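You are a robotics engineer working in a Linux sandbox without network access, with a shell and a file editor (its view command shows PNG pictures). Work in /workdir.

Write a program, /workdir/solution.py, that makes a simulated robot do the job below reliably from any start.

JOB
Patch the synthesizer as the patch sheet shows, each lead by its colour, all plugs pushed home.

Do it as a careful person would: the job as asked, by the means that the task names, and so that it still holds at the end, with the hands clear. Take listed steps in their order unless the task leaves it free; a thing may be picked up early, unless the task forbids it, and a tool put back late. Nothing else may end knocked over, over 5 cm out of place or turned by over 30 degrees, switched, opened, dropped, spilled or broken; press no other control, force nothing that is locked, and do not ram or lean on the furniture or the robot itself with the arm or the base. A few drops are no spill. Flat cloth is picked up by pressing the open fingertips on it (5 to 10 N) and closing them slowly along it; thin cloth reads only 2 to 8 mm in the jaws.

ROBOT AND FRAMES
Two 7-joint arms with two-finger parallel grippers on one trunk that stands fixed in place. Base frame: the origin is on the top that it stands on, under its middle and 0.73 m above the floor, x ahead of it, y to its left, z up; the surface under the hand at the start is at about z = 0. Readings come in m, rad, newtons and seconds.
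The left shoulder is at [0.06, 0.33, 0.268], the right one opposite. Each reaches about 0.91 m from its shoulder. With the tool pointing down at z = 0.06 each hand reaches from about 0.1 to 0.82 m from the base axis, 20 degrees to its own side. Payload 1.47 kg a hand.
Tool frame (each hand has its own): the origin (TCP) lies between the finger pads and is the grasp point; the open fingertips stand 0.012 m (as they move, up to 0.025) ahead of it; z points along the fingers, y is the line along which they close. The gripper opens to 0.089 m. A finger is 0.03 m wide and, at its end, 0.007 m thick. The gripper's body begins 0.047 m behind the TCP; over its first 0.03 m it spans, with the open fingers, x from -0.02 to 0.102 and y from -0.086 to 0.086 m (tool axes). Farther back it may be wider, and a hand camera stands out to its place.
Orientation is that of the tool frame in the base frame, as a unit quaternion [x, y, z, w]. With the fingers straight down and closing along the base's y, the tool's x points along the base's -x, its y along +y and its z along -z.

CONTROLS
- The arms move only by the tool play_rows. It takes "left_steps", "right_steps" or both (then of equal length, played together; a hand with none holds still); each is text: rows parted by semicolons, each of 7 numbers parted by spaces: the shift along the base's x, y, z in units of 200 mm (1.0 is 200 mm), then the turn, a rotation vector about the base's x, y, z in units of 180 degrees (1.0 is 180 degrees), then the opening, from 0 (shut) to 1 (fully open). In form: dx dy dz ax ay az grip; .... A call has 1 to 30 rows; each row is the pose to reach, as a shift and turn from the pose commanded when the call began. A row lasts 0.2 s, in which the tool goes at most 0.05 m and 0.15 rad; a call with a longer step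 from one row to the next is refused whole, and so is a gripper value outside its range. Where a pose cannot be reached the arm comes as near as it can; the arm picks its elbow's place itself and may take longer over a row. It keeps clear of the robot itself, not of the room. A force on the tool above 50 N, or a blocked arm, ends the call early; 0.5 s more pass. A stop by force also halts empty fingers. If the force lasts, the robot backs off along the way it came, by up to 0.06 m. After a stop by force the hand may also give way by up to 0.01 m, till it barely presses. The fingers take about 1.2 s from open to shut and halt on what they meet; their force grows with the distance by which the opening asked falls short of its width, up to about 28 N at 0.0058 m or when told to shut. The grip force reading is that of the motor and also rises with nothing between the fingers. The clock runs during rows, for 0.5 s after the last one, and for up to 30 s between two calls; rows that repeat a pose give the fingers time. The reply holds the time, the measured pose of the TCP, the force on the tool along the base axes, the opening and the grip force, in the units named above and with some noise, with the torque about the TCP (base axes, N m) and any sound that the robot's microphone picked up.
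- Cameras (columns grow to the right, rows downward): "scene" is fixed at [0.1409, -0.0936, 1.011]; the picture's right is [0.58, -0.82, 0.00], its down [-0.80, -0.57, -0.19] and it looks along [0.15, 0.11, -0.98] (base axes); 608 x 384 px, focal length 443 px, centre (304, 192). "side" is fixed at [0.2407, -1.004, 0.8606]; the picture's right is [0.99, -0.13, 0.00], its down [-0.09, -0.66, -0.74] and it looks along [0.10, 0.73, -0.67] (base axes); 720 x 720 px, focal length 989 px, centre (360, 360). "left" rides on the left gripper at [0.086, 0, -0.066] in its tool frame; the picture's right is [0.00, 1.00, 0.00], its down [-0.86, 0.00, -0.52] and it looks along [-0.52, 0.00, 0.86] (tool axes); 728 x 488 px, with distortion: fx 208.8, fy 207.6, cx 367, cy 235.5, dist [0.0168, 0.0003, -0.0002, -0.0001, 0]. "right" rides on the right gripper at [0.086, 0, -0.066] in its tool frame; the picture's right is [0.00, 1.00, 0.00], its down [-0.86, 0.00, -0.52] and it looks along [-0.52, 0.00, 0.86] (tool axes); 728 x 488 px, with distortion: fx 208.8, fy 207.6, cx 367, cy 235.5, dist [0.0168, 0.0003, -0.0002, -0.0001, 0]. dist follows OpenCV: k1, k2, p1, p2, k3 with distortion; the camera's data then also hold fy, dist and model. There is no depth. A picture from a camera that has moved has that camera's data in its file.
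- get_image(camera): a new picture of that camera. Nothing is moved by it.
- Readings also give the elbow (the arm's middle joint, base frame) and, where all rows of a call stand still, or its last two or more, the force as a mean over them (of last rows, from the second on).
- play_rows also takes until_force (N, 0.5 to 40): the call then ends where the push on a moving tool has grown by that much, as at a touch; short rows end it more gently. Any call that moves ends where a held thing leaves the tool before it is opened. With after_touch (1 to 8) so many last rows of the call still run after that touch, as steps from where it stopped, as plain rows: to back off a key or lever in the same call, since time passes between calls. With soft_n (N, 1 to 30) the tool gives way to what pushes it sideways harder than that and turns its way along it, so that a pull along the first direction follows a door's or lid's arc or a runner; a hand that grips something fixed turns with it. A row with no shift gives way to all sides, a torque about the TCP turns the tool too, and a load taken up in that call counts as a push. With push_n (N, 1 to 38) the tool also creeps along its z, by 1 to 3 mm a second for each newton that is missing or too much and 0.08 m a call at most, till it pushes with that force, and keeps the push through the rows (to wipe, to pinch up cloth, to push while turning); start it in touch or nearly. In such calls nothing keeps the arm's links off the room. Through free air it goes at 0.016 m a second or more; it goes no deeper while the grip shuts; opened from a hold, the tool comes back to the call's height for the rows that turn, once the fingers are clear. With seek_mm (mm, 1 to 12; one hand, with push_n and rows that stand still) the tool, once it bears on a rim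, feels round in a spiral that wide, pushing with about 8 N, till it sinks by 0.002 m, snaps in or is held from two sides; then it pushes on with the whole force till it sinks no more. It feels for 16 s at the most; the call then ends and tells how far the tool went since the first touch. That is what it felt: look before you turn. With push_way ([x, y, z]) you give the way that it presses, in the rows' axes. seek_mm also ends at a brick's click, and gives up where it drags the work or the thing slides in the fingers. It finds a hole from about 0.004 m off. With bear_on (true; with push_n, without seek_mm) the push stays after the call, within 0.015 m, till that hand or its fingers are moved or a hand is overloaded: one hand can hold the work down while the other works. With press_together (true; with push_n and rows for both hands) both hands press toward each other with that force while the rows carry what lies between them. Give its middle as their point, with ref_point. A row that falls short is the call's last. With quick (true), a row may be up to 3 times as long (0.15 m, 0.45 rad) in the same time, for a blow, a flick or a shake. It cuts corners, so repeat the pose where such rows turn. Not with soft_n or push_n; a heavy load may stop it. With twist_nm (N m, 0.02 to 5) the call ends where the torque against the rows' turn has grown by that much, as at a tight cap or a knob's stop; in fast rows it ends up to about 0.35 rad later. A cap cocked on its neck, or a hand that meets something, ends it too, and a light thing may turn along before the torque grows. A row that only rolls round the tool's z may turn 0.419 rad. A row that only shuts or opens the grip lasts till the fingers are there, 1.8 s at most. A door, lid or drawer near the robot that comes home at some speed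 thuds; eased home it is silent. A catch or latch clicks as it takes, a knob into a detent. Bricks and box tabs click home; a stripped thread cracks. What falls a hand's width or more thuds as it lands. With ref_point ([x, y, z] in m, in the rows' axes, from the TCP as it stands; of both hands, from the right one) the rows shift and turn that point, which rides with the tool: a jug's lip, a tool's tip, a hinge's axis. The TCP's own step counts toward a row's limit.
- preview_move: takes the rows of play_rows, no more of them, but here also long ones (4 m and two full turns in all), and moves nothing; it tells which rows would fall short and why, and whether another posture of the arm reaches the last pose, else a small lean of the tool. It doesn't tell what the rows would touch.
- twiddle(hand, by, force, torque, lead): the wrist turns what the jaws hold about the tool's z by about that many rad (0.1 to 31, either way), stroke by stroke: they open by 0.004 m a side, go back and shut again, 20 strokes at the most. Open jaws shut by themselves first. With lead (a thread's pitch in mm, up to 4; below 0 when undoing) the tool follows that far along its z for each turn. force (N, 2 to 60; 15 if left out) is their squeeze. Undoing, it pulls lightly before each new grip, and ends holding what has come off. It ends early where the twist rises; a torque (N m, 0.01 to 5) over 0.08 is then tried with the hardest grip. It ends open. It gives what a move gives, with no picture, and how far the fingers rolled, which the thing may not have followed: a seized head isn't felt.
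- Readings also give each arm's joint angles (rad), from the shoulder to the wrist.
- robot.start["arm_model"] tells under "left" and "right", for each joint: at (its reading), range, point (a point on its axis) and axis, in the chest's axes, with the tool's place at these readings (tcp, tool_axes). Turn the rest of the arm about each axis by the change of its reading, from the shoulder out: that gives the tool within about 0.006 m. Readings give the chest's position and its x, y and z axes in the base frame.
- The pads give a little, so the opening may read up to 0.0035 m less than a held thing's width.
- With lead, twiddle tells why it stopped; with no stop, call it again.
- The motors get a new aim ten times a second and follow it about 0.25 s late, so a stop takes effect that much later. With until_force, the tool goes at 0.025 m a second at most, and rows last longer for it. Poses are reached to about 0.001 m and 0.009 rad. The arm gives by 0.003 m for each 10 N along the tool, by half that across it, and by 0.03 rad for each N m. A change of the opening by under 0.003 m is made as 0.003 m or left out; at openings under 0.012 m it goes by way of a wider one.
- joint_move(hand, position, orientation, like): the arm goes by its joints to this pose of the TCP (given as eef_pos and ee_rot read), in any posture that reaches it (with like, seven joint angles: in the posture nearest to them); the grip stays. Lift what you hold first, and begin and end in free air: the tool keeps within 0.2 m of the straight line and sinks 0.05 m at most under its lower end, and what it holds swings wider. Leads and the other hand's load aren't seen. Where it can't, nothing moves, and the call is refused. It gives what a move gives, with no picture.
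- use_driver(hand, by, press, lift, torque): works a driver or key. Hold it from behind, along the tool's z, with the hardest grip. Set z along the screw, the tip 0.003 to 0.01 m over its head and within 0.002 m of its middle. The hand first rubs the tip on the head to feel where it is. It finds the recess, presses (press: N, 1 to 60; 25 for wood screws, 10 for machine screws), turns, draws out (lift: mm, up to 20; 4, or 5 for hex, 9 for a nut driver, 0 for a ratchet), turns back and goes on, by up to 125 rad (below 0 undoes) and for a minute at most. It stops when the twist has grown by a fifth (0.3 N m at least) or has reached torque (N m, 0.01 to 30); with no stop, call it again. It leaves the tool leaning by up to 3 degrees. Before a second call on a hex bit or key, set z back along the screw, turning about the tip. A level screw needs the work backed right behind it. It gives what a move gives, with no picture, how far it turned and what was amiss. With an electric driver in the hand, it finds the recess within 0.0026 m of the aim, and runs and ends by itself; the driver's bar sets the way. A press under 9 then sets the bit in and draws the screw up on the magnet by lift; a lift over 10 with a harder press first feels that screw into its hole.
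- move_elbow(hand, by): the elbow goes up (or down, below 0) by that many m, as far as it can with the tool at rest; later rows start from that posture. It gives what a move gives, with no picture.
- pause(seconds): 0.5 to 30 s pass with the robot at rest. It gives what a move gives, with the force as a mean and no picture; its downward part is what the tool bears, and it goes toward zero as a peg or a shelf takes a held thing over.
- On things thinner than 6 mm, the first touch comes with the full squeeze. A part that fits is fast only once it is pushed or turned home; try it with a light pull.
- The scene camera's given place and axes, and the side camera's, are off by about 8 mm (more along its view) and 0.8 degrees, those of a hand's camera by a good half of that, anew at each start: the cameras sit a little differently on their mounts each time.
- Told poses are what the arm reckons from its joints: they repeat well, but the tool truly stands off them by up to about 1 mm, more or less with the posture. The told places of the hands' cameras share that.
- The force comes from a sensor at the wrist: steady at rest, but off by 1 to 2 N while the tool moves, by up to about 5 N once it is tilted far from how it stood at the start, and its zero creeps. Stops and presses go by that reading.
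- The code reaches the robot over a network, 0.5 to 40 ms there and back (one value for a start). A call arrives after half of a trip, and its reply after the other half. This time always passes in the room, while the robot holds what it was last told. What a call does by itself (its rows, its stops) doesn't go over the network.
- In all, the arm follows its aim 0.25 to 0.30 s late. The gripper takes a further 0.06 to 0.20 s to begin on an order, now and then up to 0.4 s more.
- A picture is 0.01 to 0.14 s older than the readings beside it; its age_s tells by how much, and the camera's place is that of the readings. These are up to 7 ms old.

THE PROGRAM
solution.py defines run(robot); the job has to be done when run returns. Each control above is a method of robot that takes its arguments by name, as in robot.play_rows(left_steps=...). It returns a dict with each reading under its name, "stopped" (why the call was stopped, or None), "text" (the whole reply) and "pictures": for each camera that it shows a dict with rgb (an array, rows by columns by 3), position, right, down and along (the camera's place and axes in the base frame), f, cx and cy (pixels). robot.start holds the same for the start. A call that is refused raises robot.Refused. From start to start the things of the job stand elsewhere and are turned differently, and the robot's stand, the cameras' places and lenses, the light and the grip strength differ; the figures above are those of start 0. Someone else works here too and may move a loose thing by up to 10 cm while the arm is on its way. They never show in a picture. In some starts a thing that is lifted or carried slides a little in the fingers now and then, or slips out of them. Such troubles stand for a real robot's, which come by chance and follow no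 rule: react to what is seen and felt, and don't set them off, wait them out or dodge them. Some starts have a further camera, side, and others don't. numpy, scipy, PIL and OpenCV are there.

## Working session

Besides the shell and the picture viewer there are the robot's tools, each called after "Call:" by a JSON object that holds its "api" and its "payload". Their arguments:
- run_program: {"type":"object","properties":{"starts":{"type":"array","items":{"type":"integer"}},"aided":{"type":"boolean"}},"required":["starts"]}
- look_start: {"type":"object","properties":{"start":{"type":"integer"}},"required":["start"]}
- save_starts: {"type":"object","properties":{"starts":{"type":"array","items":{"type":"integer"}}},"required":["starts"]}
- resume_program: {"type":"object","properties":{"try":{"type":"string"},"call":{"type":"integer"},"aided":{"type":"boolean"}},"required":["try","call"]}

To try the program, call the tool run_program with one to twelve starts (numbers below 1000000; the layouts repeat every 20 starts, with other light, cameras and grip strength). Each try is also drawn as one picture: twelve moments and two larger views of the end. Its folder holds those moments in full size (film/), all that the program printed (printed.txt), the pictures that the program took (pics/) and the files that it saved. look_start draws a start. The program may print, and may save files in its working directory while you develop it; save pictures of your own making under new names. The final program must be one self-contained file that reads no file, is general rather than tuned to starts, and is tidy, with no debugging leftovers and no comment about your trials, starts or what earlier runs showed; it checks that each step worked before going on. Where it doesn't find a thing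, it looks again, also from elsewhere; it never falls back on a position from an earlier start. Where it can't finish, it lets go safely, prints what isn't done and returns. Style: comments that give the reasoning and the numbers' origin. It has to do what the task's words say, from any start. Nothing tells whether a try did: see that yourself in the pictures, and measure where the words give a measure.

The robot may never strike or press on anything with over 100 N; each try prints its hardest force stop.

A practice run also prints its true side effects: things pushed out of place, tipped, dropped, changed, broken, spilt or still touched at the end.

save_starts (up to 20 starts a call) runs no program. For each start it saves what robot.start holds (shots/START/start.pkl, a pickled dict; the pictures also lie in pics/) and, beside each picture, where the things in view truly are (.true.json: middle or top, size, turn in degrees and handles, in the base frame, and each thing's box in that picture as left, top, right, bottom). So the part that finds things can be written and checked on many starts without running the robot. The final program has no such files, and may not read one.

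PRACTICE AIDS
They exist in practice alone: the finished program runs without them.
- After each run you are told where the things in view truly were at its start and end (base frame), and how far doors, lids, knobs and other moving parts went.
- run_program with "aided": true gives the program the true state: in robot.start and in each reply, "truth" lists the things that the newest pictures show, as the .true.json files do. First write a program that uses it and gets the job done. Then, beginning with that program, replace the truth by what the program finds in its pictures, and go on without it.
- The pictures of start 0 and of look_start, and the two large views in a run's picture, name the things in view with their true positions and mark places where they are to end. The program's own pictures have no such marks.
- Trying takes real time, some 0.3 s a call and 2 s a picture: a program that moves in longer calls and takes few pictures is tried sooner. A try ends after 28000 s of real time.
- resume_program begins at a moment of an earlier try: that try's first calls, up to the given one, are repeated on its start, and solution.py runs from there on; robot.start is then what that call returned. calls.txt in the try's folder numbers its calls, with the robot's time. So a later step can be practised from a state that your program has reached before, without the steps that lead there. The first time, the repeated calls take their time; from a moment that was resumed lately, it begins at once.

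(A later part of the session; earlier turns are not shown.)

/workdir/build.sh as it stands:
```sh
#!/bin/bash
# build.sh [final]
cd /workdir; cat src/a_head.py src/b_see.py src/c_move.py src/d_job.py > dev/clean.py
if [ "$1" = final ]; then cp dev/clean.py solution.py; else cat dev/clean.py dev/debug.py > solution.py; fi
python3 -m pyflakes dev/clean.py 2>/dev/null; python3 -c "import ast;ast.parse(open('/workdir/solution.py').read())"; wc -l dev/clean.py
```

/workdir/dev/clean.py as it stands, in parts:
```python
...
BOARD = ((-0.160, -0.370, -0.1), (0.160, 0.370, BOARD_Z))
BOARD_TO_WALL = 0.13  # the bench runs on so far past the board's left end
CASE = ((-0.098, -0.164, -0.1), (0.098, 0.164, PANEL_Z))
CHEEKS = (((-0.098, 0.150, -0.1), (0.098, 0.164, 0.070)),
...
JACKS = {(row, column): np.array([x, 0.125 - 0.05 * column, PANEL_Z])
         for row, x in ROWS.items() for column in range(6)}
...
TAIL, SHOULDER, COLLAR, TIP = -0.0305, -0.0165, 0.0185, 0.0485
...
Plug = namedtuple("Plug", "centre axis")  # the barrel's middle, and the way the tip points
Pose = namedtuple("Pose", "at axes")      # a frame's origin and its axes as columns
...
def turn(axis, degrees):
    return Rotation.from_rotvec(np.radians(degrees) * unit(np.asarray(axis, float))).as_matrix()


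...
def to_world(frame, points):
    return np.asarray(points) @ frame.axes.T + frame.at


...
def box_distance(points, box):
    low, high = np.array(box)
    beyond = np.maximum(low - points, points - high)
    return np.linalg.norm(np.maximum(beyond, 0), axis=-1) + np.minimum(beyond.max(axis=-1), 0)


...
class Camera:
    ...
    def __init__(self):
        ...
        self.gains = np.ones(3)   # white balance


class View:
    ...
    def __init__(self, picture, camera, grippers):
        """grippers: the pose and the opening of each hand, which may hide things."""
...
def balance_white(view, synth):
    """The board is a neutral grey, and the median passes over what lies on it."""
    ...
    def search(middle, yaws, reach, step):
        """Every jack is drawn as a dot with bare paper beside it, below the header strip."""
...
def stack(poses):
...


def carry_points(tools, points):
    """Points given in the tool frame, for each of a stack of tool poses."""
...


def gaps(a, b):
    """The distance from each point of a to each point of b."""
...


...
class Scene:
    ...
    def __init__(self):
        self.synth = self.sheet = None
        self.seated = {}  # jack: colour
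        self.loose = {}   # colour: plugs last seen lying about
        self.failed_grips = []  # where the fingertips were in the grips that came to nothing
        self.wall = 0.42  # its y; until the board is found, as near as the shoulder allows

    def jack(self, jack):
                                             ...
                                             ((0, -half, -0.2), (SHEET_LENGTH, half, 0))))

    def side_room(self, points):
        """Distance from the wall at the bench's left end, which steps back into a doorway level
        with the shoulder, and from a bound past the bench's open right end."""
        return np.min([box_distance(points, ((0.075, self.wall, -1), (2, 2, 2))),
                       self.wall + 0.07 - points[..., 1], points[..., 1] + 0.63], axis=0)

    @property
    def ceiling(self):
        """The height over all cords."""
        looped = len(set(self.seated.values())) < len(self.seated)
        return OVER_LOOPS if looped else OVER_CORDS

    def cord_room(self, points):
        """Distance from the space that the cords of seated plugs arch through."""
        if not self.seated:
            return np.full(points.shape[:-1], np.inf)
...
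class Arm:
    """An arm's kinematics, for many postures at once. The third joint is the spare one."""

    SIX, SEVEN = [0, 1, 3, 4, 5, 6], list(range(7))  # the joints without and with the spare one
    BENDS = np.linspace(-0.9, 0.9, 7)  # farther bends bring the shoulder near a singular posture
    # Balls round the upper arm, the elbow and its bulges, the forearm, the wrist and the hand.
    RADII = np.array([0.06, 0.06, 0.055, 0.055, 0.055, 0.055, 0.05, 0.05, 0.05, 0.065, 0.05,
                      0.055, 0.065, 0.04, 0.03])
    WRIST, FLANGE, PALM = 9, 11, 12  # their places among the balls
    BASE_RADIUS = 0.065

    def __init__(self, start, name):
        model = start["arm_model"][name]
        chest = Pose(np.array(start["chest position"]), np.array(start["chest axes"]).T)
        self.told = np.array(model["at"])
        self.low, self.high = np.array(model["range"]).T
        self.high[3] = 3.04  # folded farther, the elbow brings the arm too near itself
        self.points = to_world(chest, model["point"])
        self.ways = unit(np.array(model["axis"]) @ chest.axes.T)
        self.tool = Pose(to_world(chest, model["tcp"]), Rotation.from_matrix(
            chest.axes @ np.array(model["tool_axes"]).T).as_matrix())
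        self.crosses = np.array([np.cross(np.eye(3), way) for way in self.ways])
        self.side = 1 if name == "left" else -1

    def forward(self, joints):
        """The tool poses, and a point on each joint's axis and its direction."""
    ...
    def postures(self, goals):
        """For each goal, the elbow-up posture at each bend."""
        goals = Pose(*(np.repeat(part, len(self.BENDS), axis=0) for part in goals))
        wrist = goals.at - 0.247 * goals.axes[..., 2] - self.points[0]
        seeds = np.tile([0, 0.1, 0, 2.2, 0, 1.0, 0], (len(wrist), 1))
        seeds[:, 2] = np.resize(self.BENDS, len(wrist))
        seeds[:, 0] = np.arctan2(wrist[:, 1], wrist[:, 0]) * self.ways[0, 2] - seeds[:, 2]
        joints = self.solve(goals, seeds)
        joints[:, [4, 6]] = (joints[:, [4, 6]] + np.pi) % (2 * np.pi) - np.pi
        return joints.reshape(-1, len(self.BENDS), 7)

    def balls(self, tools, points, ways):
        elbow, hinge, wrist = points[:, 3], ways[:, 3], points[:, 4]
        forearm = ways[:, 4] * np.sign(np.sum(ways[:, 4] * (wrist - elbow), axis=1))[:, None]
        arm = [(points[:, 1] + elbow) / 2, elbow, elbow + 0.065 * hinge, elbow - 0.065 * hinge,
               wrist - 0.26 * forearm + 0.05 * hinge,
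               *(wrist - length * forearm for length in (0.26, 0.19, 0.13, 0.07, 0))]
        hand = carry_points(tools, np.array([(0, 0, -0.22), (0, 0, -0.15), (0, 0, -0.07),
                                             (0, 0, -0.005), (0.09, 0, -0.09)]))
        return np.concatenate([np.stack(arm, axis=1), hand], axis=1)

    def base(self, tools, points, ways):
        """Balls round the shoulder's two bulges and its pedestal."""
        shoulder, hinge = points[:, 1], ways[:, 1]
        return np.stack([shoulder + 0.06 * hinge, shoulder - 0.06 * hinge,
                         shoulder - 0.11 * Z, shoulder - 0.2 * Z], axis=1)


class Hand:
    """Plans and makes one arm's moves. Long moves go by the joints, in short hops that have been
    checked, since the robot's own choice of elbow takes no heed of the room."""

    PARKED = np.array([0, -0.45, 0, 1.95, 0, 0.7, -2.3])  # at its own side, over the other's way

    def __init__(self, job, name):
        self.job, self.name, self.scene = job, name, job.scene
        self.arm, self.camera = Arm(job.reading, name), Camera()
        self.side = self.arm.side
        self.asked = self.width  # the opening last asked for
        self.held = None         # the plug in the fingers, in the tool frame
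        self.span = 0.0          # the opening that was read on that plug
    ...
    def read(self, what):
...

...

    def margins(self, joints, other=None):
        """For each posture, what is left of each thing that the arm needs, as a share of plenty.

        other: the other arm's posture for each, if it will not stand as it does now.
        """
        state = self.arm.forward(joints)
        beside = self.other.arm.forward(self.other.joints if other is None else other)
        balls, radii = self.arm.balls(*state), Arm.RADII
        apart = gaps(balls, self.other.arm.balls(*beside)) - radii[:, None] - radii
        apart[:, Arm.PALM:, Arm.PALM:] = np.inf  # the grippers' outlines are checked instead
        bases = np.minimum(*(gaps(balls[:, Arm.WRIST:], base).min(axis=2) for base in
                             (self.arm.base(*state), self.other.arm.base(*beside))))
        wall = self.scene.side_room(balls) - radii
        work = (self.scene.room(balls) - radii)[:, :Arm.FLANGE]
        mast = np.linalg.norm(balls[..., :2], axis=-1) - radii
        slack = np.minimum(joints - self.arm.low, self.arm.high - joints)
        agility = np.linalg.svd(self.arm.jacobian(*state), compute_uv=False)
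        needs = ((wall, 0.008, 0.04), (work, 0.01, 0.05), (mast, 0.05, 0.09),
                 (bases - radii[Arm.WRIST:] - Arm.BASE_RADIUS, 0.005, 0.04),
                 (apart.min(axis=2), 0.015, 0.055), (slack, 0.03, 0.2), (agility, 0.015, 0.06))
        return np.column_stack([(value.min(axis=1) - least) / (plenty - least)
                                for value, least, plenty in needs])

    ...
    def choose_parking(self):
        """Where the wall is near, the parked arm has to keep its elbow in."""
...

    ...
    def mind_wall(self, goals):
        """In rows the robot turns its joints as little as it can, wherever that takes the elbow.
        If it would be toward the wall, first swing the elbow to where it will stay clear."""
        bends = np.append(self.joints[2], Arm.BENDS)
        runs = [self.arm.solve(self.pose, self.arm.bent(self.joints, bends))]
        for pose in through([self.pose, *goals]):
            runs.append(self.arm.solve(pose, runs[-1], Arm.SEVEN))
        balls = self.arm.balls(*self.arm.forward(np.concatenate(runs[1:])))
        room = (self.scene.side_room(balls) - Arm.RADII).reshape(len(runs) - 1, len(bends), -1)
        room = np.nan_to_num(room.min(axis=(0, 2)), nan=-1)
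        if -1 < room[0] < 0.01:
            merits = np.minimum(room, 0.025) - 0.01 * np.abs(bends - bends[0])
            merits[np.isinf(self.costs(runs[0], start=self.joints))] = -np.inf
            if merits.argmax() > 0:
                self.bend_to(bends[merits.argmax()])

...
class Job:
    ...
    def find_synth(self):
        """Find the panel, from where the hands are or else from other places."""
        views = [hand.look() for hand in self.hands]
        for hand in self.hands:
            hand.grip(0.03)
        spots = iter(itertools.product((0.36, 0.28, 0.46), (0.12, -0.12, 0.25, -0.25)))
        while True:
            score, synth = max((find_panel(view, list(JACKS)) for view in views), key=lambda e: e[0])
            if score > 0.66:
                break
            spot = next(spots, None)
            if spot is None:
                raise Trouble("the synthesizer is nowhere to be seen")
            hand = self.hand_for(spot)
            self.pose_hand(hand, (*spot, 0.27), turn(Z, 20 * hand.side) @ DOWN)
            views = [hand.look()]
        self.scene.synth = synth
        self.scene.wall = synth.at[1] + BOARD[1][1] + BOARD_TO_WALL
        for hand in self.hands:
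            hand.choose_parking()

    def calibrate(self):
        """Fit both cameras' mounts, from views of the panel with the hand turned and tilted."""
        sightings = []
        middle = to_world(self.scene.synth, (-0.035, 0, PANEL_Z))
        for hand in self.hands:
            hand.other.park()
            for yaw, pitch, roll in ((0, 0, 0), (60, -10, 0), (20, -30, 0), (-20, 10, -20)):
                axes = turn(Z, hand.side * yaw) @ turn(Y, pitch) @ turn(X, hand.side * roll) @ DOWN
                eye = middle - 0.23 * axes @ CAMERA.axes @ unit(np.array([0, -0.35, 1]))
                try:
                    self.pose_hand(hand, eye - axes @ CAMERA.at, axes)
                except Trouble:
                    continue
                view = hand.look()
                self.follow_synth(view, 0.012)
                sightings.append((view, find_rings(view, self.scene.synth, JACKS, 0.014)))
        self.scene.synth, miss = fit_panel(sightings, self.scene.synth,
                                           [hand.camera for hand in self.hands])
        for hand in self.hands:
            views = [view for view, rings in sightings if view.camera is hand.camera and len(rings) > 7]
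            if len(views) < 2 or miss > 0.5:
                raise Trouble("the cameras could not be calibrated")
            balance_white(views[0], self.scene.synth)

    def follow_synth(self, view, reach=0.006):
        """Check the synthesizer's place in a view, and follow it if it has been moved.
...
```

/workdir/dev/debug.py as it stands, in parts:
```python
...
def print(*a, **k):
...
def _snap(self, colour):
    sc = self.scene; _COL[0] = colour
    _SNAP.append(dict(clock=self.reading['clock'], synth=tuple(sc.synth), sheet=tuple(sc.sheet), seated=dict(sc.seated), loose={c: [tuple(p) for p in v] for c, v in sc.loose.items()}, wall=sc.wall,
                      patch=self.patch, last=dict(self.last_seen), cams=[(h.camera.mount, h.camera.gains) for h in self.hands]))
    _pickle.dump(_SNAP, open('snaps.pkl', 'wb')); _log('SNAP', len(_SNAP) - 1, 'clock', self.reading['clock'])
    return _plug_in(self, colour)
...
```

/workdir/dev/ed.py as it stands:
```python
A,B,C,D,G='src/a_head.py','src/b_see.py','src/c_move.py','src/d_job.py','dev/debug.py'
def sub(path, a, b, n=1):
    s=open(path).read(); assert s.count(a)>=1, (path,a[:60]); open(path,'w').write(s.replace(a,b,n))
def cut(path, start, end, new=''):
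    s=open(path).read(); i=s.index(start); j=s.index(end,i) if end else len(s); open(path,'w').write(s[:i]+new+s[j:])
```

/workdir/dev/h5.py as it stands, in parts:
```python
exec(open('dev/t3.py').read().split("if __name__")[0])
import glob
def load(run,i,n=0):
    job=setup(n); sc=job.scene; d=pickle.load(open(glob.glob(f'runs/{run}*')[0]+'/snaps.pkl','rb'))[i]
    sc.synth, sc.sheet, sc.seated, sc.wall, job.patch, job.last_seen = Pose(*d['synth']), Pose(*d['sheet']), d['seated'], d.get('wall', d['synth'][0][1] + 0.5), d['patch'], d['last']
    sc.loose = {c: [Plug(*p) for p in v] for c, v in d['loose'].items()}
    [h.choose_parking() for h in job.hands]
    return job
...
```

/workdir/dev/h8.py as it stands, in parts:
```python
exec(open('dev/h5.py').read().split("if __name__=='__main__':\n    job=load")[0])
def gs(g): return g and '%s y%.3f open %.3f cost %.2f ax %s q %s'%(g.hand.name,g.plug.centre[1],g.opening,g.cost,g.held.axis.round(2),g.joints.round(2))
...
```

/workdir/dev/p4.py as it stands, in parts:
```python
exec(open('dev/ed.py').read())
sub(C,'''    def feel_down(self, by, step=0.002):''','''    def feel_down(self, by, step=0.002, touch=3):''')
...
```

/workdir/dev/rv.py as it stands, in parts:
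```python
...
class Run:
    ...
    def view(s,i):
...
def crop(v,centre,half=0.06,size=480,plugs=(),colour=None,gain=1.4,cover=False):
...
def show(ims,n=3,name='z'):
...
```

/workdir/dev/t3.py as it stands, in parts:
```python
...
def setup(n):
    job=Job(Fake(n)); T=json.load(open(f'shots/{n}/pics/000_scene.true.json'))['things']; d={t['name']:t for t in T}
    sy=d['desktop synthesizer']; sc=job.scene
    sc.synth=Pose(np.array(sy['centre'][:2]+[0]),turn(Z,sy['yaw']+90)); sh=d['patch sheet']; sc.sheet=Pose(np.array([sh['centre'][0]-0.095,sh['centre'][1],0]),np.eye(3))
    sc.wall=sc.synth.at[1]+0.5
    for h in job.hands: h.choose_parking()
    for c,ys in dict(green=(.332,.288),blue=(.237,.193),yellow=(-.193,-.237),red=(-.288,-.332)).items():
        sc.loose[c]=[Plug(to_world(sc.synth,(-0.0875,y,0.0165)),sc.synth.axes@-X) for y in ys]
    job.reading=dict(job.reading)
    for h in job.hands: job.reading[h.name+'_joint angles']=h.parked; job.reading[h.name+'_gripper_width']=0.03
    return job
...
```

View /workdir/mine/z.png

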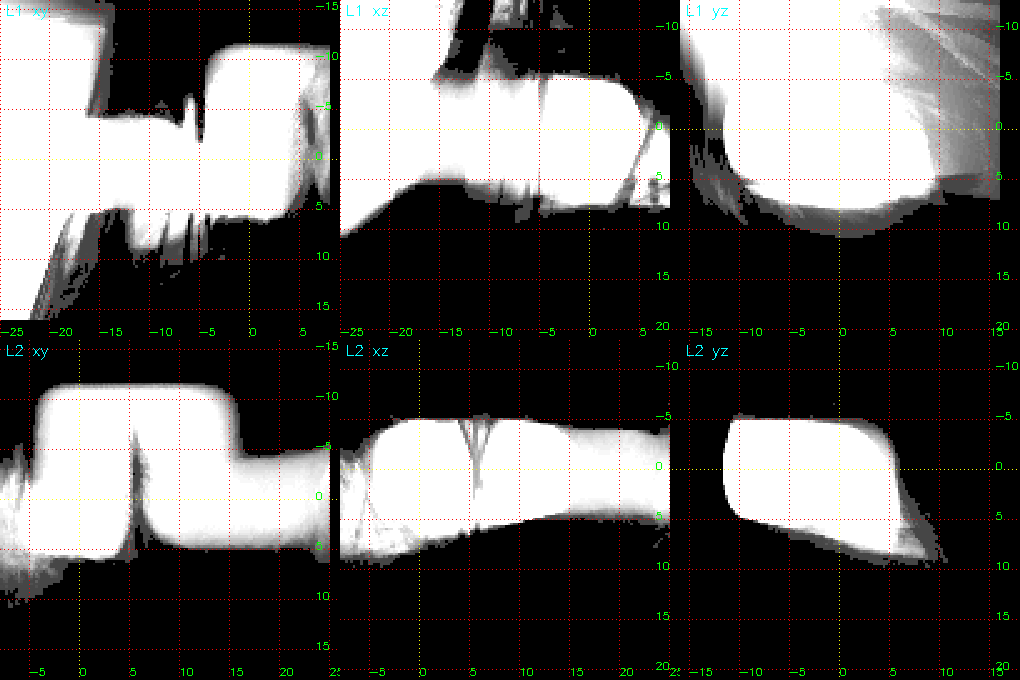

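```bash
cd /workdir && cat > /tmp/e1.py <<'E'
exec(open('dev/ed.py').read())
cut(C,"    # Balls round the upper arm, the elbow","    def __init__(self, start, name):",'''    # The arm's shape was carved from its silhouettes. Balls stand for the upper arm, the elbow (2),
    # the forearm's root (2) and tube (2), the wrist's side plate (2) and housing (2), and the hand.
    RADII = np.array([0.06, 0.055, 0.052, 0.052, 0.05, 0.05, 0.05, 0.048, 0.048, 0.048, 0.052,
                      0.055, 0.065, 0.04, 0.03])
    WRIST, FLANGE, PALM = 7, 11, 12  # their places among the balls
    BASE_RADIUS = 0.06
    # The side plates' rounded rims stand out past the balls: each one's hinge, its middle from
    # the wrist (along the forearm, along that hinge and across both), and its radius.
    RIMS = ((3, (-0.3425, 0.097, -0.0775), 0.048), (3, (-0.26, 0.097, 0), 0.048),
            (5, (-0.075, 0.07, 0), 0.039), (5, (0, 0.073, 0), 0.039))
    ROUNDING = 0.015

''')
cut(C,"    def balls(self, tools, points, ways):","class Hand:",'''    def balls(self, tools, points, ways):
        elbow, wrist, forearm = points[:, 3], points[:, 4], -ways[:, 4]
        hinge, wrist_hinge = ways[:, 3], ways[:, 5]
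        root = wrist - 0.26 * forearm
        arm = [(points[:, 1] + elbow) / 2, elbow - 0.015 * hinge, elbow + 0.06 * hinge,
               root + 0.06 * hinge, root, root + 0.07 * forearm, root + 0.13 * forearm,
               wrist - 0.065 * forearm + 0.04 * wrist_hinge,
               wrist + 0.04 * wrist_hinge, wrist - 0.01 * wrist_hinge]
        hand = carry_points(tools, np.array([(0, 0, -0.24), (0, 0, -0.16), (0, 0, -0.07),
                                             (0, 0, -0.005), (0.09, 0, -0.09)]))
        return np.concatenate([np.stack(arm, axis=1), hand], axis=1)

    def rims(self, tools, points, ways):
        circle = np.array([turn(Y, angle) @ X for angle in range(0, 360, 45)])
        forearm, rims = -ways[:, 4], []
        for joint, middle, radius in self.RIMS:
            axes = np.stack([forearm, ways[:, joint], np.cross(forearm, ways[:, joint])], axis=-1)
            rims.append(carry_points(Pose(points[:, 4], axes), middle + (radius - self.ROUNDING) * circle))
        return np.concatenate(rims, axis=1)

    def base(self, tools, points, ways):
        """Balls round the shoulder, its side plate and its pedestal."""
        shoulder, hinge = points[:, 1], ways[:, 1]
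        return np.stack([shoulder + 0.01 * hinge, shoulder - 0.065 * hinge,
                         shoulder - 0.065 * hinge + 0.11 * ways[:, 2],
                         shoulder - 0.11 * Z, shoulder - 0.2 * Z], axis=1)


''')
E
cp -r src dev/old6; python3 /tmp/e1.py; ./build.sh; cat > /tmp/a.py <<'E'
exec(open('dev/clean.py').read()); import pickle,glob,re
np.set_printoptions(precision=3,suppress=True,linewidth=200)
st=pickle.load(open('shots/12/start.pkl','rb')); arms={n[0]:Arm(st,n) for n in ('left','right')}
for n,a in arms.items():
    T,p,w=a.forward(np.array([0,0,0,1,0,1,0.])); print(n,w[0].round(2).tolist(),np.sign(w[0,4]@(p[0,4]-p[0,3])))
def d(n,q):
    a=arms[n]; s=a.forward(np.array(q,float)); g=gaps(a.balls(*s)[:,5:],a.base(*s))-Arm.RADII[5:,None]-Arm.BASE_RADIUS
    return g.reshape(len(g),-1).min(1),[tuple(int(x) for x in np.unravel_index(k.argmin(),k.shape)) for k in g]
for n,q in (('r',[-0.103,-0.807,0.9,3.051,0.838,0.865,-0.008]),('r',[-2.235,-0.997,0.299,2.697,0.491,1.956,1.518]),('r',[-2.226,-1.175,0.6,2.727,0.785,2.212,1.075]),('r',[-0.120,-0.647,0.9,2.988,0.752,0.818,-0.091]),('l',[-0.342,-1.305,-0.3,2.986,0.415,1.612,2.057])): print(n,q,d(n,q))
for n in 'lr':
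    Q=[np.array(m.group(1).split(),float) for f in glob.glob('runs/0[12]*/log.txt') for l in open(f) if (m:=re.search(r'joint %s .* q \[([^]]*)\]'%n,l))]
    g,w=d(n,Q); o=np.argsort(g); print(n,len(Q),np.percentile(g,[0,.1,.5,1,2,5]))
    for i in o[:40:5]: print('  ',Q[i],g[i].round(3),w[i])
E
python3 /tmp/a.py
```

```text
2032 dev/clean.py
l [[0.0, 0.0, -1.0], [-0.0, 1.0, 0.0], [0.0, -0.0, -1.0], [-0.0, 1.0, 0.0], [-0.84, 0.0, -0.54], [0.0, 1.0, -0.0], [-0.91, 0.0, 0.42]] -1.0
r [[0.0, 0.0, 1.0], [-0.0, 1.0, 0.0], [-0.0, 0.0, 1.0], [-0.0, 1.0, -0.0], [0.84, 0.0, 0.54], [-0.0, 1.0, -0.0], [0.91, 0.0, -0.42]] 1.0
r [-0.103, -0.807, 0.9, 3.051, 0.838, 0.865, -0.008] (array([0.044]), [(4, 0)])
r [-2.235, -0.997, 0.299, 2.697, 0.491, 1.956, 1.518] (array([0.028]), [(7, 0)])
r [-2.226, -1.175, 0.6, 2.727, 0.785, 2.212, 1.075] (array([0.038]), [(9, 0)])
r [-0.12, -0.647, 0.9, 2.988, 0.752, 0.818, -0.091] (array([0.063]), [(4, 0)])
l [-0.342, -1.305, -0.3, 2.986, 0.415, 1.612, 2.057] (array([-0.072]), [(7, 2)])
l 4504 [-0.074 -0.063 -0.042 -0.014  0.012  0.044]
   [-0.33 -1.31 -0.31  2.99  0.4   1.61  2.06] -0.074 (7, 2)
   [ 0.16 -1.48  0.92  2.87  0.22  1.41 -2.59] -0.061 (7, 2)
   [ 0.16 -1.47  0.91  2.86  0.22  1.41 -2.6 ] -0.058 (7, 2)
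   [ 0.47 -1.26  0.58  2.68  0.35  1.81 -0.89] -0.052 (8, 2)
   [-0.49 -1.08 -0.27  2.88  0.39  1.62  1.64] -0.048 (8, 2)
   [ 0.19 -1.35  0.79  2.82  0.15  1.4  -2.54] -0.038 (7, 2)
   [-0.73 -1.27  0.    3.    0.52  1.28  1.77] -0.03 (7, 2)
   [-0.04 -1.06  0.9   2.6   0.27  1.64 -1.17] -0.021 (8, 2)
r 5088 [-0.011 -0.009  0.022  0.037  0.047  0.069]
   [ 2.43 -1.21 -0.25  2.84 -0.62  1.87 -0.83] -0.011 (7, 1)
   [ 2.43 -1.21 -0.25  2.83 -0.62  1.87 -0.83] -0.009 (7, 1)
   [ 2.01 -0.99 -0.24  2.76 -0.61  1.92 -1.43] -0.001 (7, 1)
   [ 2.64 -1.16 -0.26  2.57 -0.6   2.12 -0.77] 0.013 (8, 1)
   [ 0.95 -0.9   0.    2.81 -0.5   1.75 -1.48] 0.016 (7, 1)
   [ 1.27 -0.96  0.3   2.69 -0.32  1.85 -1.63] 0.021 (8, 1)
   [ 2.36 -1.04 -0.26  2.57 -0.68  2.17 -1.45] 0.026 (8, 1)
   [ 0.85 -1.12  0.3   2.86 -0.21  1.61 -1.13] 0.029 (7, 0)
```

```bash
cd /workdir && cat > /tmp/e1.py <<'E'
exec(open('dev/ed.py').read())
sub(C,"        self.side = 1 if name","        self.sense = np.sign(self.ways[0, 2])  # one arm's rolling joints count the other way round\n        self.side = 1 if name")
sub(C,"* self.ways[0, 2] - seeds","* self.sense - seeds")
sub(C,"points[:, 4], -ways[:, 4]\n","points[:, 4], self.sense * ways[:, 4]\n")
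sub(C,"forearm, rims = -ways[:, 4], []","forearm, rims = self.sense * ways[:, 4], []")
sub(C,"+ 0.11 * ways[:, 2],","+ 0.11 * self.sense * ways[:, 2],")
E
python3 /tmp/e1.py; ./build.sh; python3 /tmp/a.py
```

```text
2033 dev/clean.py
l [[0.0, 0.0, -1.0], [-0.0, 1.0, 0.0], [0.0, -0.0, -1.0], [-0.0, 1.0, 0.0], [-0.84, 0.0, -0.54], [0.0, 1.0, -0.0], [-0.91, 0.0, 0.42]] -1.0
r [[0.0, 0.0, 1.0], [-0.0, 1.0, 0.0], [-0.0, 0.0, 1.0], [-0.0, 1.0, -0.0], [0.84, 0.0, 0.54], [-0.0, 1.0, -0.0], [0.91, 0.0, -0.42]] 1.0
r [-0.103, -0.807, 0.9, 3.051, 0.838, 0.865, -0.008] (array([0.044]), [(4, 0)])
r [-2.235, -0.997, 0.299, 2.697, 0.491, 1.956, 1.518] (array([0.028]), [(7, 0)])
r [-2.226, -1.175, 0.6, 2.727, 0.785, 2.212, 1.075] (array([0.038]), [(9, 0)])
r [-0.12, -0.647, 0.9, 2.988, 0.752, 0.818, -0.091] (array([0.063]), [(4, 0)])
l [-0.342, -1.305, -0.3, 2.986, 0.415, 1.612, 2.057] (array([-0.002]), [(9, 0)])
l 4504 [-0.002  0.001  0.023  0.028  0.044  0.063]
   [-0.33 -1.31 -0.31  2.99  0.4   1.61  2.06] -0.002 (9, 0)
   [ 0.47 -1.26  0.58  2.69  0.35  1.81 -0.89] 0.001 (7, 1)
   [ 0.48 -0.79  0.6   2.98  1.44  0.51 -1.35] 0.009 (2, 1)
   [ 0.19 -1.35  0.79  2.82  0.15  1.4  -2.54] 0.014 (9, 1)
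   [-0.12 -1.13  0.26  2.52  0.39  1.95 -2.55] 0.019 (8, 1)
   [-0.48 -1.1  -0.3   2.9   0.39  1.62  1.86] 0.024 (9, 0)
   [ 0.09 -1.12  0.62  2.64  0.05  1.74 -1.23] 0.026 (7, 1)
   [ 0.22 -1.35  0.58  2.74  0.57  1.68 -1.13] 0.027 (7, 1)
r 5088 [-0.011 -0.009  0.022  0.036  0.046  0.067]
   [ 2.43 -1.21 -0.25  2.84 -0.62  1.87 -0.83] -0.011 (7, 1)
   [ 2.43 -1.21 -0.25  2.83 -0.62  1.87 -0.83] -0.009 (7, 1)
   [ 2.01 -0.99 -0.24  2.76 -0.61  1.92 -1.43] -0.001 (7, 1)
   [ 2.64 -1.16 -0.26  2.57 -0.6   2.12 -0.77] 0.013 (8, 1)
   [ 0.95 -0.9   0.    2.81 -0.5   1.75 -1.48] 0.016 (7, 1)
   [ 1.27 -0.96  0.3   2.69 -0.32  1.85 -1.63] 0.021 (8, 1)
   [ 2.36 -1.04 -0.26  2.57 -0.68  2.17 -1.45] 0.026 (8, 1)
   [ 0.85 -1.12  0.3   2.86 -0.21  1.61 -1.13] 0.029 (7, 0)
```

```bash
cd /workdir && cat > /tmp/e1.py <<'E'
exec(open('dev/ed.py').read())
sub(A,"BOARD_TO_WALL = 0.13  # the bench runs on so far past the board's left end\n",
"DOORPOST = (-0.256, 0.5, 0)  # where the wall at the bench's left end gives way to a doorway\n")
sub(C,"        self.wall = 0.42  # its y; until the board is found, as near as the shoulder allows\n",
"        self.doorpost = np.array([0.1, 0.42, 0])  # until it is known, as near as the arm allows\n")
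cut(C,"    def side_room(self, points):","    @property\n    def ceiling",'''    def side_room(self, points):
        """Distance from the wall, and from bounds in its doorway and past the bench's open end."""
        x, y, _ = self.doorpost
        return np.min([box_distance(points, ((x, y, -1), (2, 2, 2))),
                       y + 0.12 - points[..., 1], points[..., 1] + 0.66], axis=0)

''')
sub(C,"        wall = self.scene.side_room(balls) - radii\n","")
sub(C,"needs = ((wall, 0.008, 0.04), (work","needs = ((self.wall_room(state), 0.012, 0.04), (work")
sub(C,"Arm.BASE_RADIUS, 0.005, 0.04)","Arm.BASE_RADIUS, 0.008, 0.04)")
sub(C,"    def margins(self, joints, other=None):",'''    def wall_room(self, state):
        return np.hstack([self.scene.side_room(self.arm.balls(*state)) - Arm.RADII,
                          self.scene.side_room(self.arm.rims(*state)) - Arm.ROUNDING])

    def margins(self, joints, other=None):''')
sub(C,'''        balls = self.arm.balls(*self.arm.forward(np.concatenate(runs[1:])))
        room = (self.scene.side_room(balls) - Arm.RADII).reshape(len(runs) - 1, len(bends), -1)
        room = np.nan_to_num(room.min(axis=(0, 2)), nan=-1)
        if -1 < room[0] < 0.01:
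            merits = np.minimum(room, 0.025)''','''        room = self.wall_room(self.arm.forward(np.concatenate(runs[1:])))
        room = np.nan_to_num(room.reshape(len(runs) - 1, len(bends), -1).min(axis=(0, 2)), nan=-1)
        if -1 < room[0] < 0.02:
            merits = np.minimum(room, 0.035)''')
sub(D,'''        self.scene.synth = synth
        self.scene.wall = synth.at[1] + BOARD[1][1] + BOARD_TO_WALL
        for hand in self.hands:
            hand.choose_parking()
''','''        self.scene.synth = synth
        self.place_wall()

    def place_wall(self):
        self.scene.doorpost = self.scene.synth.at + DOORPOST
        for hand in self.hands:
            hand.choose_parking()
''')
sub(D,"            balance_white(views[0], self.scene.synth)\n","            balance_white(views[0], self.scene.synth)\n        self.place_wall()\n")
sub(G,"wall=sc.wall,","doorpost=sc.doorpost,")
sub(G,"sc.seated, sc.wall, job.patch","sc.seated, sc.doorpost, job.patch")
sub(G,"d.get('wall', d['synth'][0][1] + 0.5)","d.get('doorpost', d['synth'][0] + DOORPOST)")
sub('dev/h5.py',"sc.seated, sc.wall, job.patch","sc.seated, sc.doorpost, job.patch")
sub('dev/h5.py',"d.get('wall', d['synth'][0][1] + 0.5)","d.get('doorpost', d['synth'][0] + DOORPOST)")
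sub('dev/t3.py',"sc.wall=sc.synth.at[1]+0.5","sc.doorpost=sc.synth.at+DOORPOST")
E
python3 /tmp/e1.py; ./build.sh; cat dev/h8.py; cat > /tmp/a.py <<'E'
exec(open('dev/h5.py').read().split("if __name__=='__main__':\n    job=load")[0])
for n in range(20):
    job=setup(n); h=job.left; q=np.array(job.robot.start['left_joint angles'])
    print(n,job.scene.synth.at[:2],'start',q,h.wall_room(h.arm.forward(q)).min().round(3),'park',h.parked[:3],h.wall_room(h.arm.forward(h.parked)).min().round(3))
E
python3 /tmp/a.py
```

```text
2039 dev/clean.py
exec(open('dev/h5.py').read().split("if __name__=='__main__':\n    job=load")[0])
def gs(g): return g and '%s y%.3f open %.3f cost %.2f ax %s q %s'%(g.hand.name,g.plug.centre[1],g.opening,g.cost,g.held.axis.round(2),g.joints.round(2))
for n in map(int,sys.argv[1:]):
    job=setup(n); sc=job.scene
    for h in job.hands: put(h,h.parked,0.03)
    job.patch=dict(blue=[('OUT',0),('IN',2)],yellow=[('OUT',1),('IN',5)],red=[('OUT',3),('IN',0)],green=[('OUT',5),('IN',3)])
    for c in ('red','green','blue','yellow'):
        t=time.time(); r=job.choose_direct(sc.loose[c],job.patch[c]); print(n,c,'%.1fs'%(time.time()-t),r and (gs(r[0]),len(r[1]),r[2]))
        for j in job.patch[c]: sc.seated[j]=c
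        sc.loose[c]=[]
0 [ 0.37  -0.023] start [ 0.852 -0.284 -0.187  2.011 -0.052  1.41  -2.461] 0.02 park [-0.   -0.45 -0.  ] 0.041
1 [0.369 0.027] start [ 0.873 -0.476 -0.492  2.311 -0.232  1.267 -2.644] 0.026 park [ 0.   -0.45 -0.  ] 0.088
2 [ 0.368 -0.081] start [ 0.342 -0.347  0.216  2.225  0.08   1.257 -2.618] 0.016 park [-0.913 -0.595  0.6  ] 0.024
3 [0.37  0.034] start [ 0.887 -0.468 -0.272  2.094 -0.122  1.499 -2.491] 0.046 park [ 0.   -0.45 -0.  ] 0.095
4 [0.371 0.014] start [ 1.072 -0.483 -0.408  2.114 -0.187  1.48  -2.417] 0.007 park [-0.   -0.45 -0.  ] 0.076
5 [0.319 0.027] start [ 0.784 -0.531 -0.216  2.096 -0.11   1.569 -2.546] 0.02 park [ 0.   -0.45 -0.  ] 0.085
6 [ 0.366 -0.012] start [ 0.686 -0.279 -0.257  2.126 -0.073  1.288 -2.679] 0.03 park [ 0.   -0.45 -0.  ] 0.049
7 [ 0.353 -0.005] start [ 0.627 -0.454 -0.08   2.138 -0.037  1.457 -2.583] 0.037 park [ 0.   -0.45 -0.  ] 0.054
8 [ 0.37  -0.023] start [ 0.719 -0.415 -0.134  2.121 -0.054  1.435 -2.538] 0.024 park [ 0.   -0.45 -0.  ] 0.041
9 [0.314 0.006] start [ 0.81  -0.368 -0.389  2.157 -0.141  1.332 -2.663] 0.006 park [-0.   -0.45 -0.  ] 0.064
10 [ 0.32  -0.023] start [ 0.475 -0.415  0.056  2.115  0.021  1.44  -2.618] 0.023 park [ 0.   -0.45 -0.  ] 0.035
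11 [0.369 0.027] start [ 0.895 -0.433 -0.492  2.264 -0.209  1.271 -2.637] 0.03 park [ 0.   -0.45 -0.  ] 0.088
12 [0.369 0.077] start [ 0.892 -0.464 -0.482  2.218 -0.215  1.347 -2.639] 0.069 park [-0.   -0.45 -0.  ] 0.137
13 [ 0.37  -0.023] start [ 0.621 -0.468 -0.08   2.208 -0.037  1.403 -2.585] 0.03 park [ 0.   -0.45 -0.  ] 0.041
14 [0.369 0.027] start [ 0.953 -0.457 -0.316  2.061 -0.138  1.518 -2.466] 0.033 park [ 0.   -0.45 -0.  ] 0.088
15 [0.369 0.077] start [ 0.883 -0.501 -0.51   2.323 -0.248  1.276 -2.639] 0.064 park [ 0.   -0.45 -0.  ] 0.137
16 [ 0.37  -0.023] start [ 0.796 -0.363 -0.176  2.164 -0.063  1.335 -2.494] 0.019 park [ 0.   -0.45 -0.  ] 0.041
17 [ 0.37  -0.023] start [ 0.63  -0.49  -0.096  2.222 -0.045  1.407 -2.588] 0.026 park [ 0.   -0.45 -0.  ] 0.041
18 [ 0.369 -0.023] start [ 0.698 -0.223 -0.236  2.065 -0.054  1.297 -2.66 ] 0.027 park [-0.   -0.45 -0.  ] 0.04
19 [ 0.369 -0.023] start [ 0.784 -0.342 -0.155  2.059 -0.052  1.421 -2.496] 0.021 park [ 0.   -0.45 -0.  ] 0.04
```

```bash
cd /workdir && (python3 dev/h8.py 2 9 & python3 dev/h8.py 10 0; wait) | sort -s -n -k1,1 | cut -c1-200
```

```text
0 red 2.1s ('right y-0.311 open 0.030 cost 1.09 ax [0.5  0.   0.87] q [-0.55  0.62  0.6   2.16 -0.2   1.53 -2.86]', 16, ('OUT', 3))
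0 green 5.2s ('left y0.265 open 0.030 cost 1.85 ax [0.71 0.   0.71] q [-0.11  0.3   0.3   2.37  0.02  1.27 -2.91]', 21, ('IN', 3))
0 blue 6.2s ('left y0.214 open 0.030 cost 0.94 ax [0.57 0.   0.82] q [-0.03  0.49  0.3   2.19  0.11  1.42 -2.91]', 22, ('IN', 2))
0 yellow 6.2s ('right y-0.260 open 0.030 cost 0.82 ax [0.57 0.   0.82] q [-0.44  0.54  0.6   2.22 -0.09  1.42 -2.83]', 22, ('IN', 5))
2 red 6.3s ('right y-0.369 open 0.030 cost 0.83 ax [0.57 0.   0.82] q [ 0.51  0.52 -0.6   2.24  0.14  1.43  2.87]', 57, ('OUT', 3))
2 green 8.1s ('right y0.207 open 0.030 cost 2.19 ax [ 0.64 -0.    0.77] q [ 0.89  1.01 -0.    1.19  0.72  1.51 -2.38]', 20, ('IN', 3))
2 blue 21.7s ('right y0.156 open 0.030 cost 2.14 ax [0.57 0.   0.82] q [ 0.83  1.02 -0.    1.21  0.65  1.66 -2.51]', 22, ('OUT', 0))
2 yellow 7.0s ('right y-0.318 open 0.030 cost 1.41 ax [ 0.5  -0.    0.87] q [-0.64  0.61  0.6   2.18 -0.15  1.51 -2.84]', 23, ('IN', 5))
9 red 2.1s ('right y-0.283 open 0.030 cost 1.25 ax [ 0.57 -0.    0.82] q [-0.56  0.39  0.6   2.44 -0.02  1.32 -2.89]', 15, ('OUT', 3))
9 green 11.1s ('left y0.292 open 0.030 cost 1.85 ax [0.64 0.   0.77] q [-0.49  0.27  0.6   2.53 -0.06  1.27 -2.88]', 22, ('IN', 3))
9 blue 27.5s ('left y0.241 open 0.030 cost 0.97 ax [0.64 0.   0.77] q [-0.44  0.27  0.6   2.54  0.13  1.21 -2.88]', 21, ('OUT', 0))
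9 yellow 5.6s ('right y-0.232 open 0.030 cost 0.82 ax [0.57 0.   0.82] q [-0.35  0.42  0.6   2.4   0.02  1.33 -2.85]', 22, ('IN', 5))
10 red 2.4s ('right y-0.311 open 0.030 cost 1.83 ax [ 0.64 -0.    0.77] q [-0.6   0.29  0.6   2.5  -0.06  1.27 -2.87]', 15, ('OUT', 3))
10 green 9.6s ('left y0.265 open 0.030 cost 1.86 ax [0.64 0.   0.77] q [-0.1   0.27  0.3   2.47  0.05  1.28 -2.92]', 22, ('IN', 3))
10 blue 34.7s ('right y0.214 open 0.030 cost 2.14 ax [0.57 0.   0.82] q [ 0.95  1.08 -0.    1.1   0.73  1.63 -2.41]', 21, ('OUT', 0))
10 yellow 8.6s ('right y-0.260 open 0.030 cost 0.86 ax [0.57 0.   0.82] q [-0.44  0.41  0.6   2.41 -0.03  1.34 -2.88]', 22, ('IN', 5))
```

```bash
cd /workdir && ./sg 021_start13 9 . 250 | grep -E "inspect|fit_plug|push_home|NOTE|view" | sed -n '/inspect/,$p' | head -50
```

```text
inspect
view 81 right [ 0.343 -0.015 0.429]
view 82 right [ 0.293 -0.147 0.398]
view 83 left [0.173 0.061 0.332]
view 84 left [0.235 0.202 0.298]
view 85 right [ 0.161 -0.106 0.329]
view 86 right [ 0.224 -0.239 0.301]
<- fit_plug 0.2s ([83, 84, 85, 86], 'red', 'c[ 0.3633 -0.0455 0.0796] ax[-0.025 0.028 -0.999]', [[0.71, 0.67], [0.75, 0.7], [0.78, 0.78], [0.74, 0.81]])
<- fit_plug 0.1s ([83, 84, 85, 86], 'red', 'c[0.3088 0.1032 0.0799] ax[ 0.006 0.01 -1. ]', [[1.0, 0.98], [1.0, 0.98], [1.0, 0.96], [1.0, 0.98]])
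<- fit_plug 0.1s ([83, 84, 85, 86], 'green', 'c[ 0.3088 -0.0465 0.0795] ax[ 0.003 -0.004 -1. ]', [[1.0, 0.92], [1.0, 0.94], [1.0, 0.85], [1.0, 0.95]])
<- fit_plug 0.1s ([83, 84, 85, 86], 'green', 'c[ 0.3625 -0.1452 0.0786] ax[-0.039 -0.004 -0.999]', [[1.0, 0.78], [0.54, 0.46], [0.72, 0.69], [1.0, 0.88]])
<- fit_plug 0.1s ([83, 84, 85, 86], 'blue', 'c[0.3088 0.003 0.0796] ax[ 0.006 0.008 -1. ]', [[1.0, 0.97], [1.0, 0.97], [1.0, 0.98], [1.0, 0.99]])
<- fit_plug 0.1s ([83, 84, 85, 86], 'blue', 'c[0.3629 0.1028 0.0787] ax[ 0.006 -0.015 -1. ]', [[0.88, 0.78], [1.0, 0.88], [0.91, 0.76], [0.92, 0.69]])
<- fit_plug 0.1s ([83, 84, 85, 86], 'yellow', 'c[ 0.3093 -0.1457 0.0789] ax[-0.021 0.003 -1. ]', [[0.88, 0.89], [1.0, 1.0], [0.84, 0.86], [0.78, 0.79]])
<- fit_plug 0.1s ([83, 84, 85, 86], 'yellow', 'c[0.3638 0.0534 0.0834] ax[-0.035 -0.076 -0.996]', [[1.0, 0.65], [1.0, 0.74], [1.0, 0.73], [0.91, 0.6]])
push_home ('OUT', 1)
view 87 left [0.451 0.054 0.207]
inspect
view 88 right [ 0.34 -0.014 0.429]
view 89 left [0.174 0.061 0.333]
view 90 left [0.234 0.203 0.298]
view 91 right [ 0.161 -0.106 0.33 ]
view 92 right [ 0.224 -0.239 0.301]
<- fit_plug 0.2s ([89, 90, 91, 92], 'red', 'c[ 0.3635 -0.0458 0.0803] ax[-0.013 0.025 -1. ]', [[0.85, 0.83], [0.82, 0.73], [0.76, 0.77], [0.71, 0.78]])
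<- fit_plug 0.1s ([89, 90, 91, 92], 'red', 'c[0.309 0.1029 0.0798] ax[ 0.009 -0.004 -1. ]', [[1.0, 0.98], [1.0, 0.97], [1.0, 0.96], [1.0, 0.99]])
<- fit_plug 0.1s ([89, 90, 91, 92], 'green', 'c[ 0.3091 -0.0466 0.0794] ax[ 0.003 0.002 -1. ]', [[1.0, 0.93], [1.0, 0.94], [1.0, 0.87], [1.0, 0.96]])
<- fit_plug 0.1s ([89, 90, 91, 92], 'green', 'c[ 0.3637 -0.1454 0.0788] ax[-0.011 -0.008 -1. ]', [[0.95, 0.75], [0.83, 0.83], [0.72, 0.74], [1.0, 0.9]])
<- fit_plug 0.1s ([89, 90, 91, 92], 'blue', 'c[0.309 0.0032 0.0797] ax[ 0.002 0.013 -1. ]', [[1.0, 0.97], [1.0, 0.97], [1.0, 0.96], [1.0, 0.99]])
<- fit_plug 0.1s ([89, 90, 91, 92], 'blue', 'c[0.3629 0.1027 0.0792] ax[-0.001 -0.009 -1. ]', [[0.88, 0.8], [0.98, 0.88], [0.91, 0.74], [0.89, 0.68]])
<- fit_plug 0.1s ([89, 90, 91, 92], 'yellow', 'c[ 0.3095 -0.1457 0.0791] ax[-0.014 0.001 -1. ]', [[0.88, 0.89], [1.0, 1.0], [0.84, 0.86], [0.73, 0.84]])
<- fit_plug 0.1s ([89, 90, 91, 92], 'yellow', 'c[0.3634 0.0531 0.083 ] ax[-0.006 -0.007 -1. ]', [[1.0, 0.83], [1.0, 0.75], [1.0, 0.79], [0.9, 0.7]])
push_home ('OUT', 1)
view 93 left [0.45 0.055 0.206]
inspect
view 94 right [ 0.339 -0.013 0.429]
view 95 left [0.173 0.062 0.333]
view 96 left [0.235 0.202 0.298]
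view 97 right [ 0.162 -0.106 0.329]
view 98 right [ 0.225 -0.24 0.3 ]
<- fit_plug 0.2s ([95, 96, 97, 98], 'red', 'c[ 0.3641 -0.0458 0.0802] ax[-0.014 0.031 -0.999]', [[0.82, 0.84], [0.82, 0.74], [0.74, 0.78], [0.67, 0.74]])
<- fit_plug 0.1s ([95, 96, 97, 98], 'red', 'c[0.3094 0.1031 0.0794] ax[ 0.003 0.003 -1. ]', [[1.0, 0.99], [1.0, 0.97], [1.0, 0.94], [1.0, 0.98]])
<- fit_plug 0.1s ([95, 96, 97, 98], 'green', 'c[ 0.3095 -0.0467 0.0792] ax[ 0.003 -0.002 -1. ]', [[1.0, 0.94], [1.0, 0.93], [1.0, 0.85], [1.0, 0.94]])
<- fit_plug 0.1s ([95, 96, 97, 98], 'green', 'c[ 0.364 -0.1455 0.0786] ax[-0.015 -0.005 -1. ]', [[0.95, 0.74], [0.83, 0.79], [0.73, 0.72], [1.0, 0.89]])
<- fit_plug 0.1s ([95, 96, 97, 98], 'blue', 'c[0.3094 0.0031 0.0795] ax[ 0.001 -0.002 -1. ]', [[1.0, 0.98], [1.0, 0.97], [1.0, 0.96], [1.0, 0.98]])
<- fit_plug 0.1s ([95, 96, 97, 98], 'blue', 'c[0.3635 0.1028 0.0792] ax[ 0.008 -0.013 -1. ]', [[0.87, 0.8], [0.99, 0.88], [0.9, 0.73], [0.87, 0.68]])
<- fit_plug 0.1s ([95, 96, 97, 98], 'yellow', 'c[ 0.3099 -0.1463 0.0782] ax[-0.025 0.01 -1. ]', [[0.88, 0.88], [1.0, 1.0], [0.85, 0.86], [0.78, 0.75]])
<- fit_plug 0.1s ([95, 96, 97, 98], 'yellow', 'c[0.3637 0.0535 0.0833] ax[-0.018 -0.017 -1. ]', [[1.0, 0.82], [1.0, 0.77], [1.0, 0.71], [0.9, 0.7]])
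push_home ('OUT', 1)
view 99 left [0.45 0.053 0.206]
inspect
```

```bash
cd /workdir && for f in runs/02[01]*/log.txt runs/019*/log.txt; do echo -n "$f: "; awk '/\] inspect/{s=""; p=1} p&&/fit_plug/{s=s"\n"$0} END{print s}' $f | grep -oE "c\[[^]]*\]" | tr -d 'c[]' | awk '{printf "%.1f ",($3-0.0765)*1000}'; grep "<- calibrate" $f | sed -E 's/.*\[\(array\(\[([^]]*)\].*\(array\(\[([^]]*)\].*/ | \1 | \2/; s/ +/ /g' | cut -c1-130; done; cat > /tmp/a.py <<'E'
exec(open('dev/rv.py').read())
r=Run('021_start13'); ims=[]
for i in (95,96,97,98):
    v=r.view(i); p=Plug(to_world(v.synth,JACKS[('OUT',1)])+COLLAR*Z,-Z); ims.append(crop(v,p.centre,0.05,340,[p]))
for i in (95,96,97,98):
    v=r.view(i); p=Plug(to_world(v.synth,JACKS[('OUT',1)])+COLLAR*Z,-Z); ims.append(crop(v,p.centre,0.05,340,[p],'yellow'))
show(ims,4)
E
python3 /tmp/a.py
```

```text
runs/020_start12/log.txt: 1.9 -1.3 1.5 1.9 1.5 2.8 2.0 2.1  | 0.0028, -0.0027, 0.0039, -0.0019, 0.0067, -0.0078 | -0.0001, 0.0008, -0.0019, -0.0035, -0.0009, -0.0033
runs/020_start2/log.txt: 3.3 2.5 3.0 2.4 1.4 1.9 3.1 3.8  | -0.0038, 0.0022, -0.0043, 0.0003, 0.005 , -0.0022 | -0.0024, 0.0002, 0.0101, -0.0034, 0.005 , -0.0022
runs/020_start5/log.txt: 2.1 1.1 0.9 1.5 1.5 -0.4 1.1 3.5  | -0.0012, 0.0002, 0.0045, -0.001 , -0.0006, -0.0142 | 0.0044, 0.0004, -0.0013, -0.0039, 0.0106, -0.004 
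runs/020_start9/log.txt: 1.8 1.8 1.9 2.3 1.5 2.1 2.1 2.8  | 0.0022, 0.0023, -0.0011, -0.0029, 0.0015, -0.0016 | 0.001 , -0.004 , 0.0043, -0.0106, 0.0041, -0.0021
runs/021_start10/log.txt: 0.6 2.1 -0.1 0.1 1.0 1.0 -0.4 1.4  | 0.0033, -0.0002, -0.0022, -0.0064, -0.0023, 0.0036 | 0.0014, 0.0024, 0.0005, -0.0012, -0.0055, 0.0081
runs/021_start13/log.txt: 3.6 3.2 2.7 1.8 3.0 2.4 1.6 6.2  | -0.002 , 0.0036, 0.0027, -0.005 , 0.0004, 0.0032 | 0.0036, -0.0045, -0.0048, -0.0012, 0.0073, 0.0087
runs/021_start3/log.txt: 1.5 1.9 1.2 0.7 1.5 2.0 1.9 3.2  | -0.0013, -0.0046, -0.0043, -0.004 , -0.0009, 0.0024 | -0.0033, -0.001 , -0.0056, -0.0055, 0.0051, 0. 
runs/021_start6/log.txt: 1.6 1.5 2.1 1.5 1.4 0.4 1.9 4.9  | -0.002 , -0.0031, -0.0023, -0.0051, -0.0043, -0.0057 | 0.0036, 0.0008, -0.0001, 0.0011, 0.0017, 0.0062
runs/019_start12/log.txt: 2.8 2.1 1.7 2.1 1.5 2.2 2.8 1.1  | 0.0025, -0.0023, 0.004 , -0.0004, 0.0078, -0.0093 | -0.0001, 0.0008, -0.0017, -0.003 , 0.0004, -0.0042
runs/019_start2/log.txt: 3.0 1.2 3.4 1.6 2.8 4.1 3.6 [ 17] <- calibrate TROUBLE the left arm was stopped: stopped in row 6 (left hand): the arm was blocked (forearm on something outsi
 | -0.0043, 0.0021, -0.0044, -0.0004, 0.0065, -0.0017 | -0.0021, 0. , 0.0102, -0.0041, 0.0035, -0.0028
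runs/019_start7/log.txt: 2.6 2.5 2.9 2.8 3.3 1.7 3.5 4.3  | -0.0004, -0.0062, -0.0025, -0.0053, -0.0147, -0.0015 | -0.0017, 0.001 , 0.0001, -0.0001, -0.0026, -0.0012
runs/019_start9/log.txt: 1.3 2.9 1.4 2.4 2.3 0.7 3.1 2.2  | 0.0022, 0.0023, -0.0012, -0.0041, 0.0033, -0.003 | 0.0016, -0.0042, 0.0044, -0.0106, 0.0047, -0.0039
```

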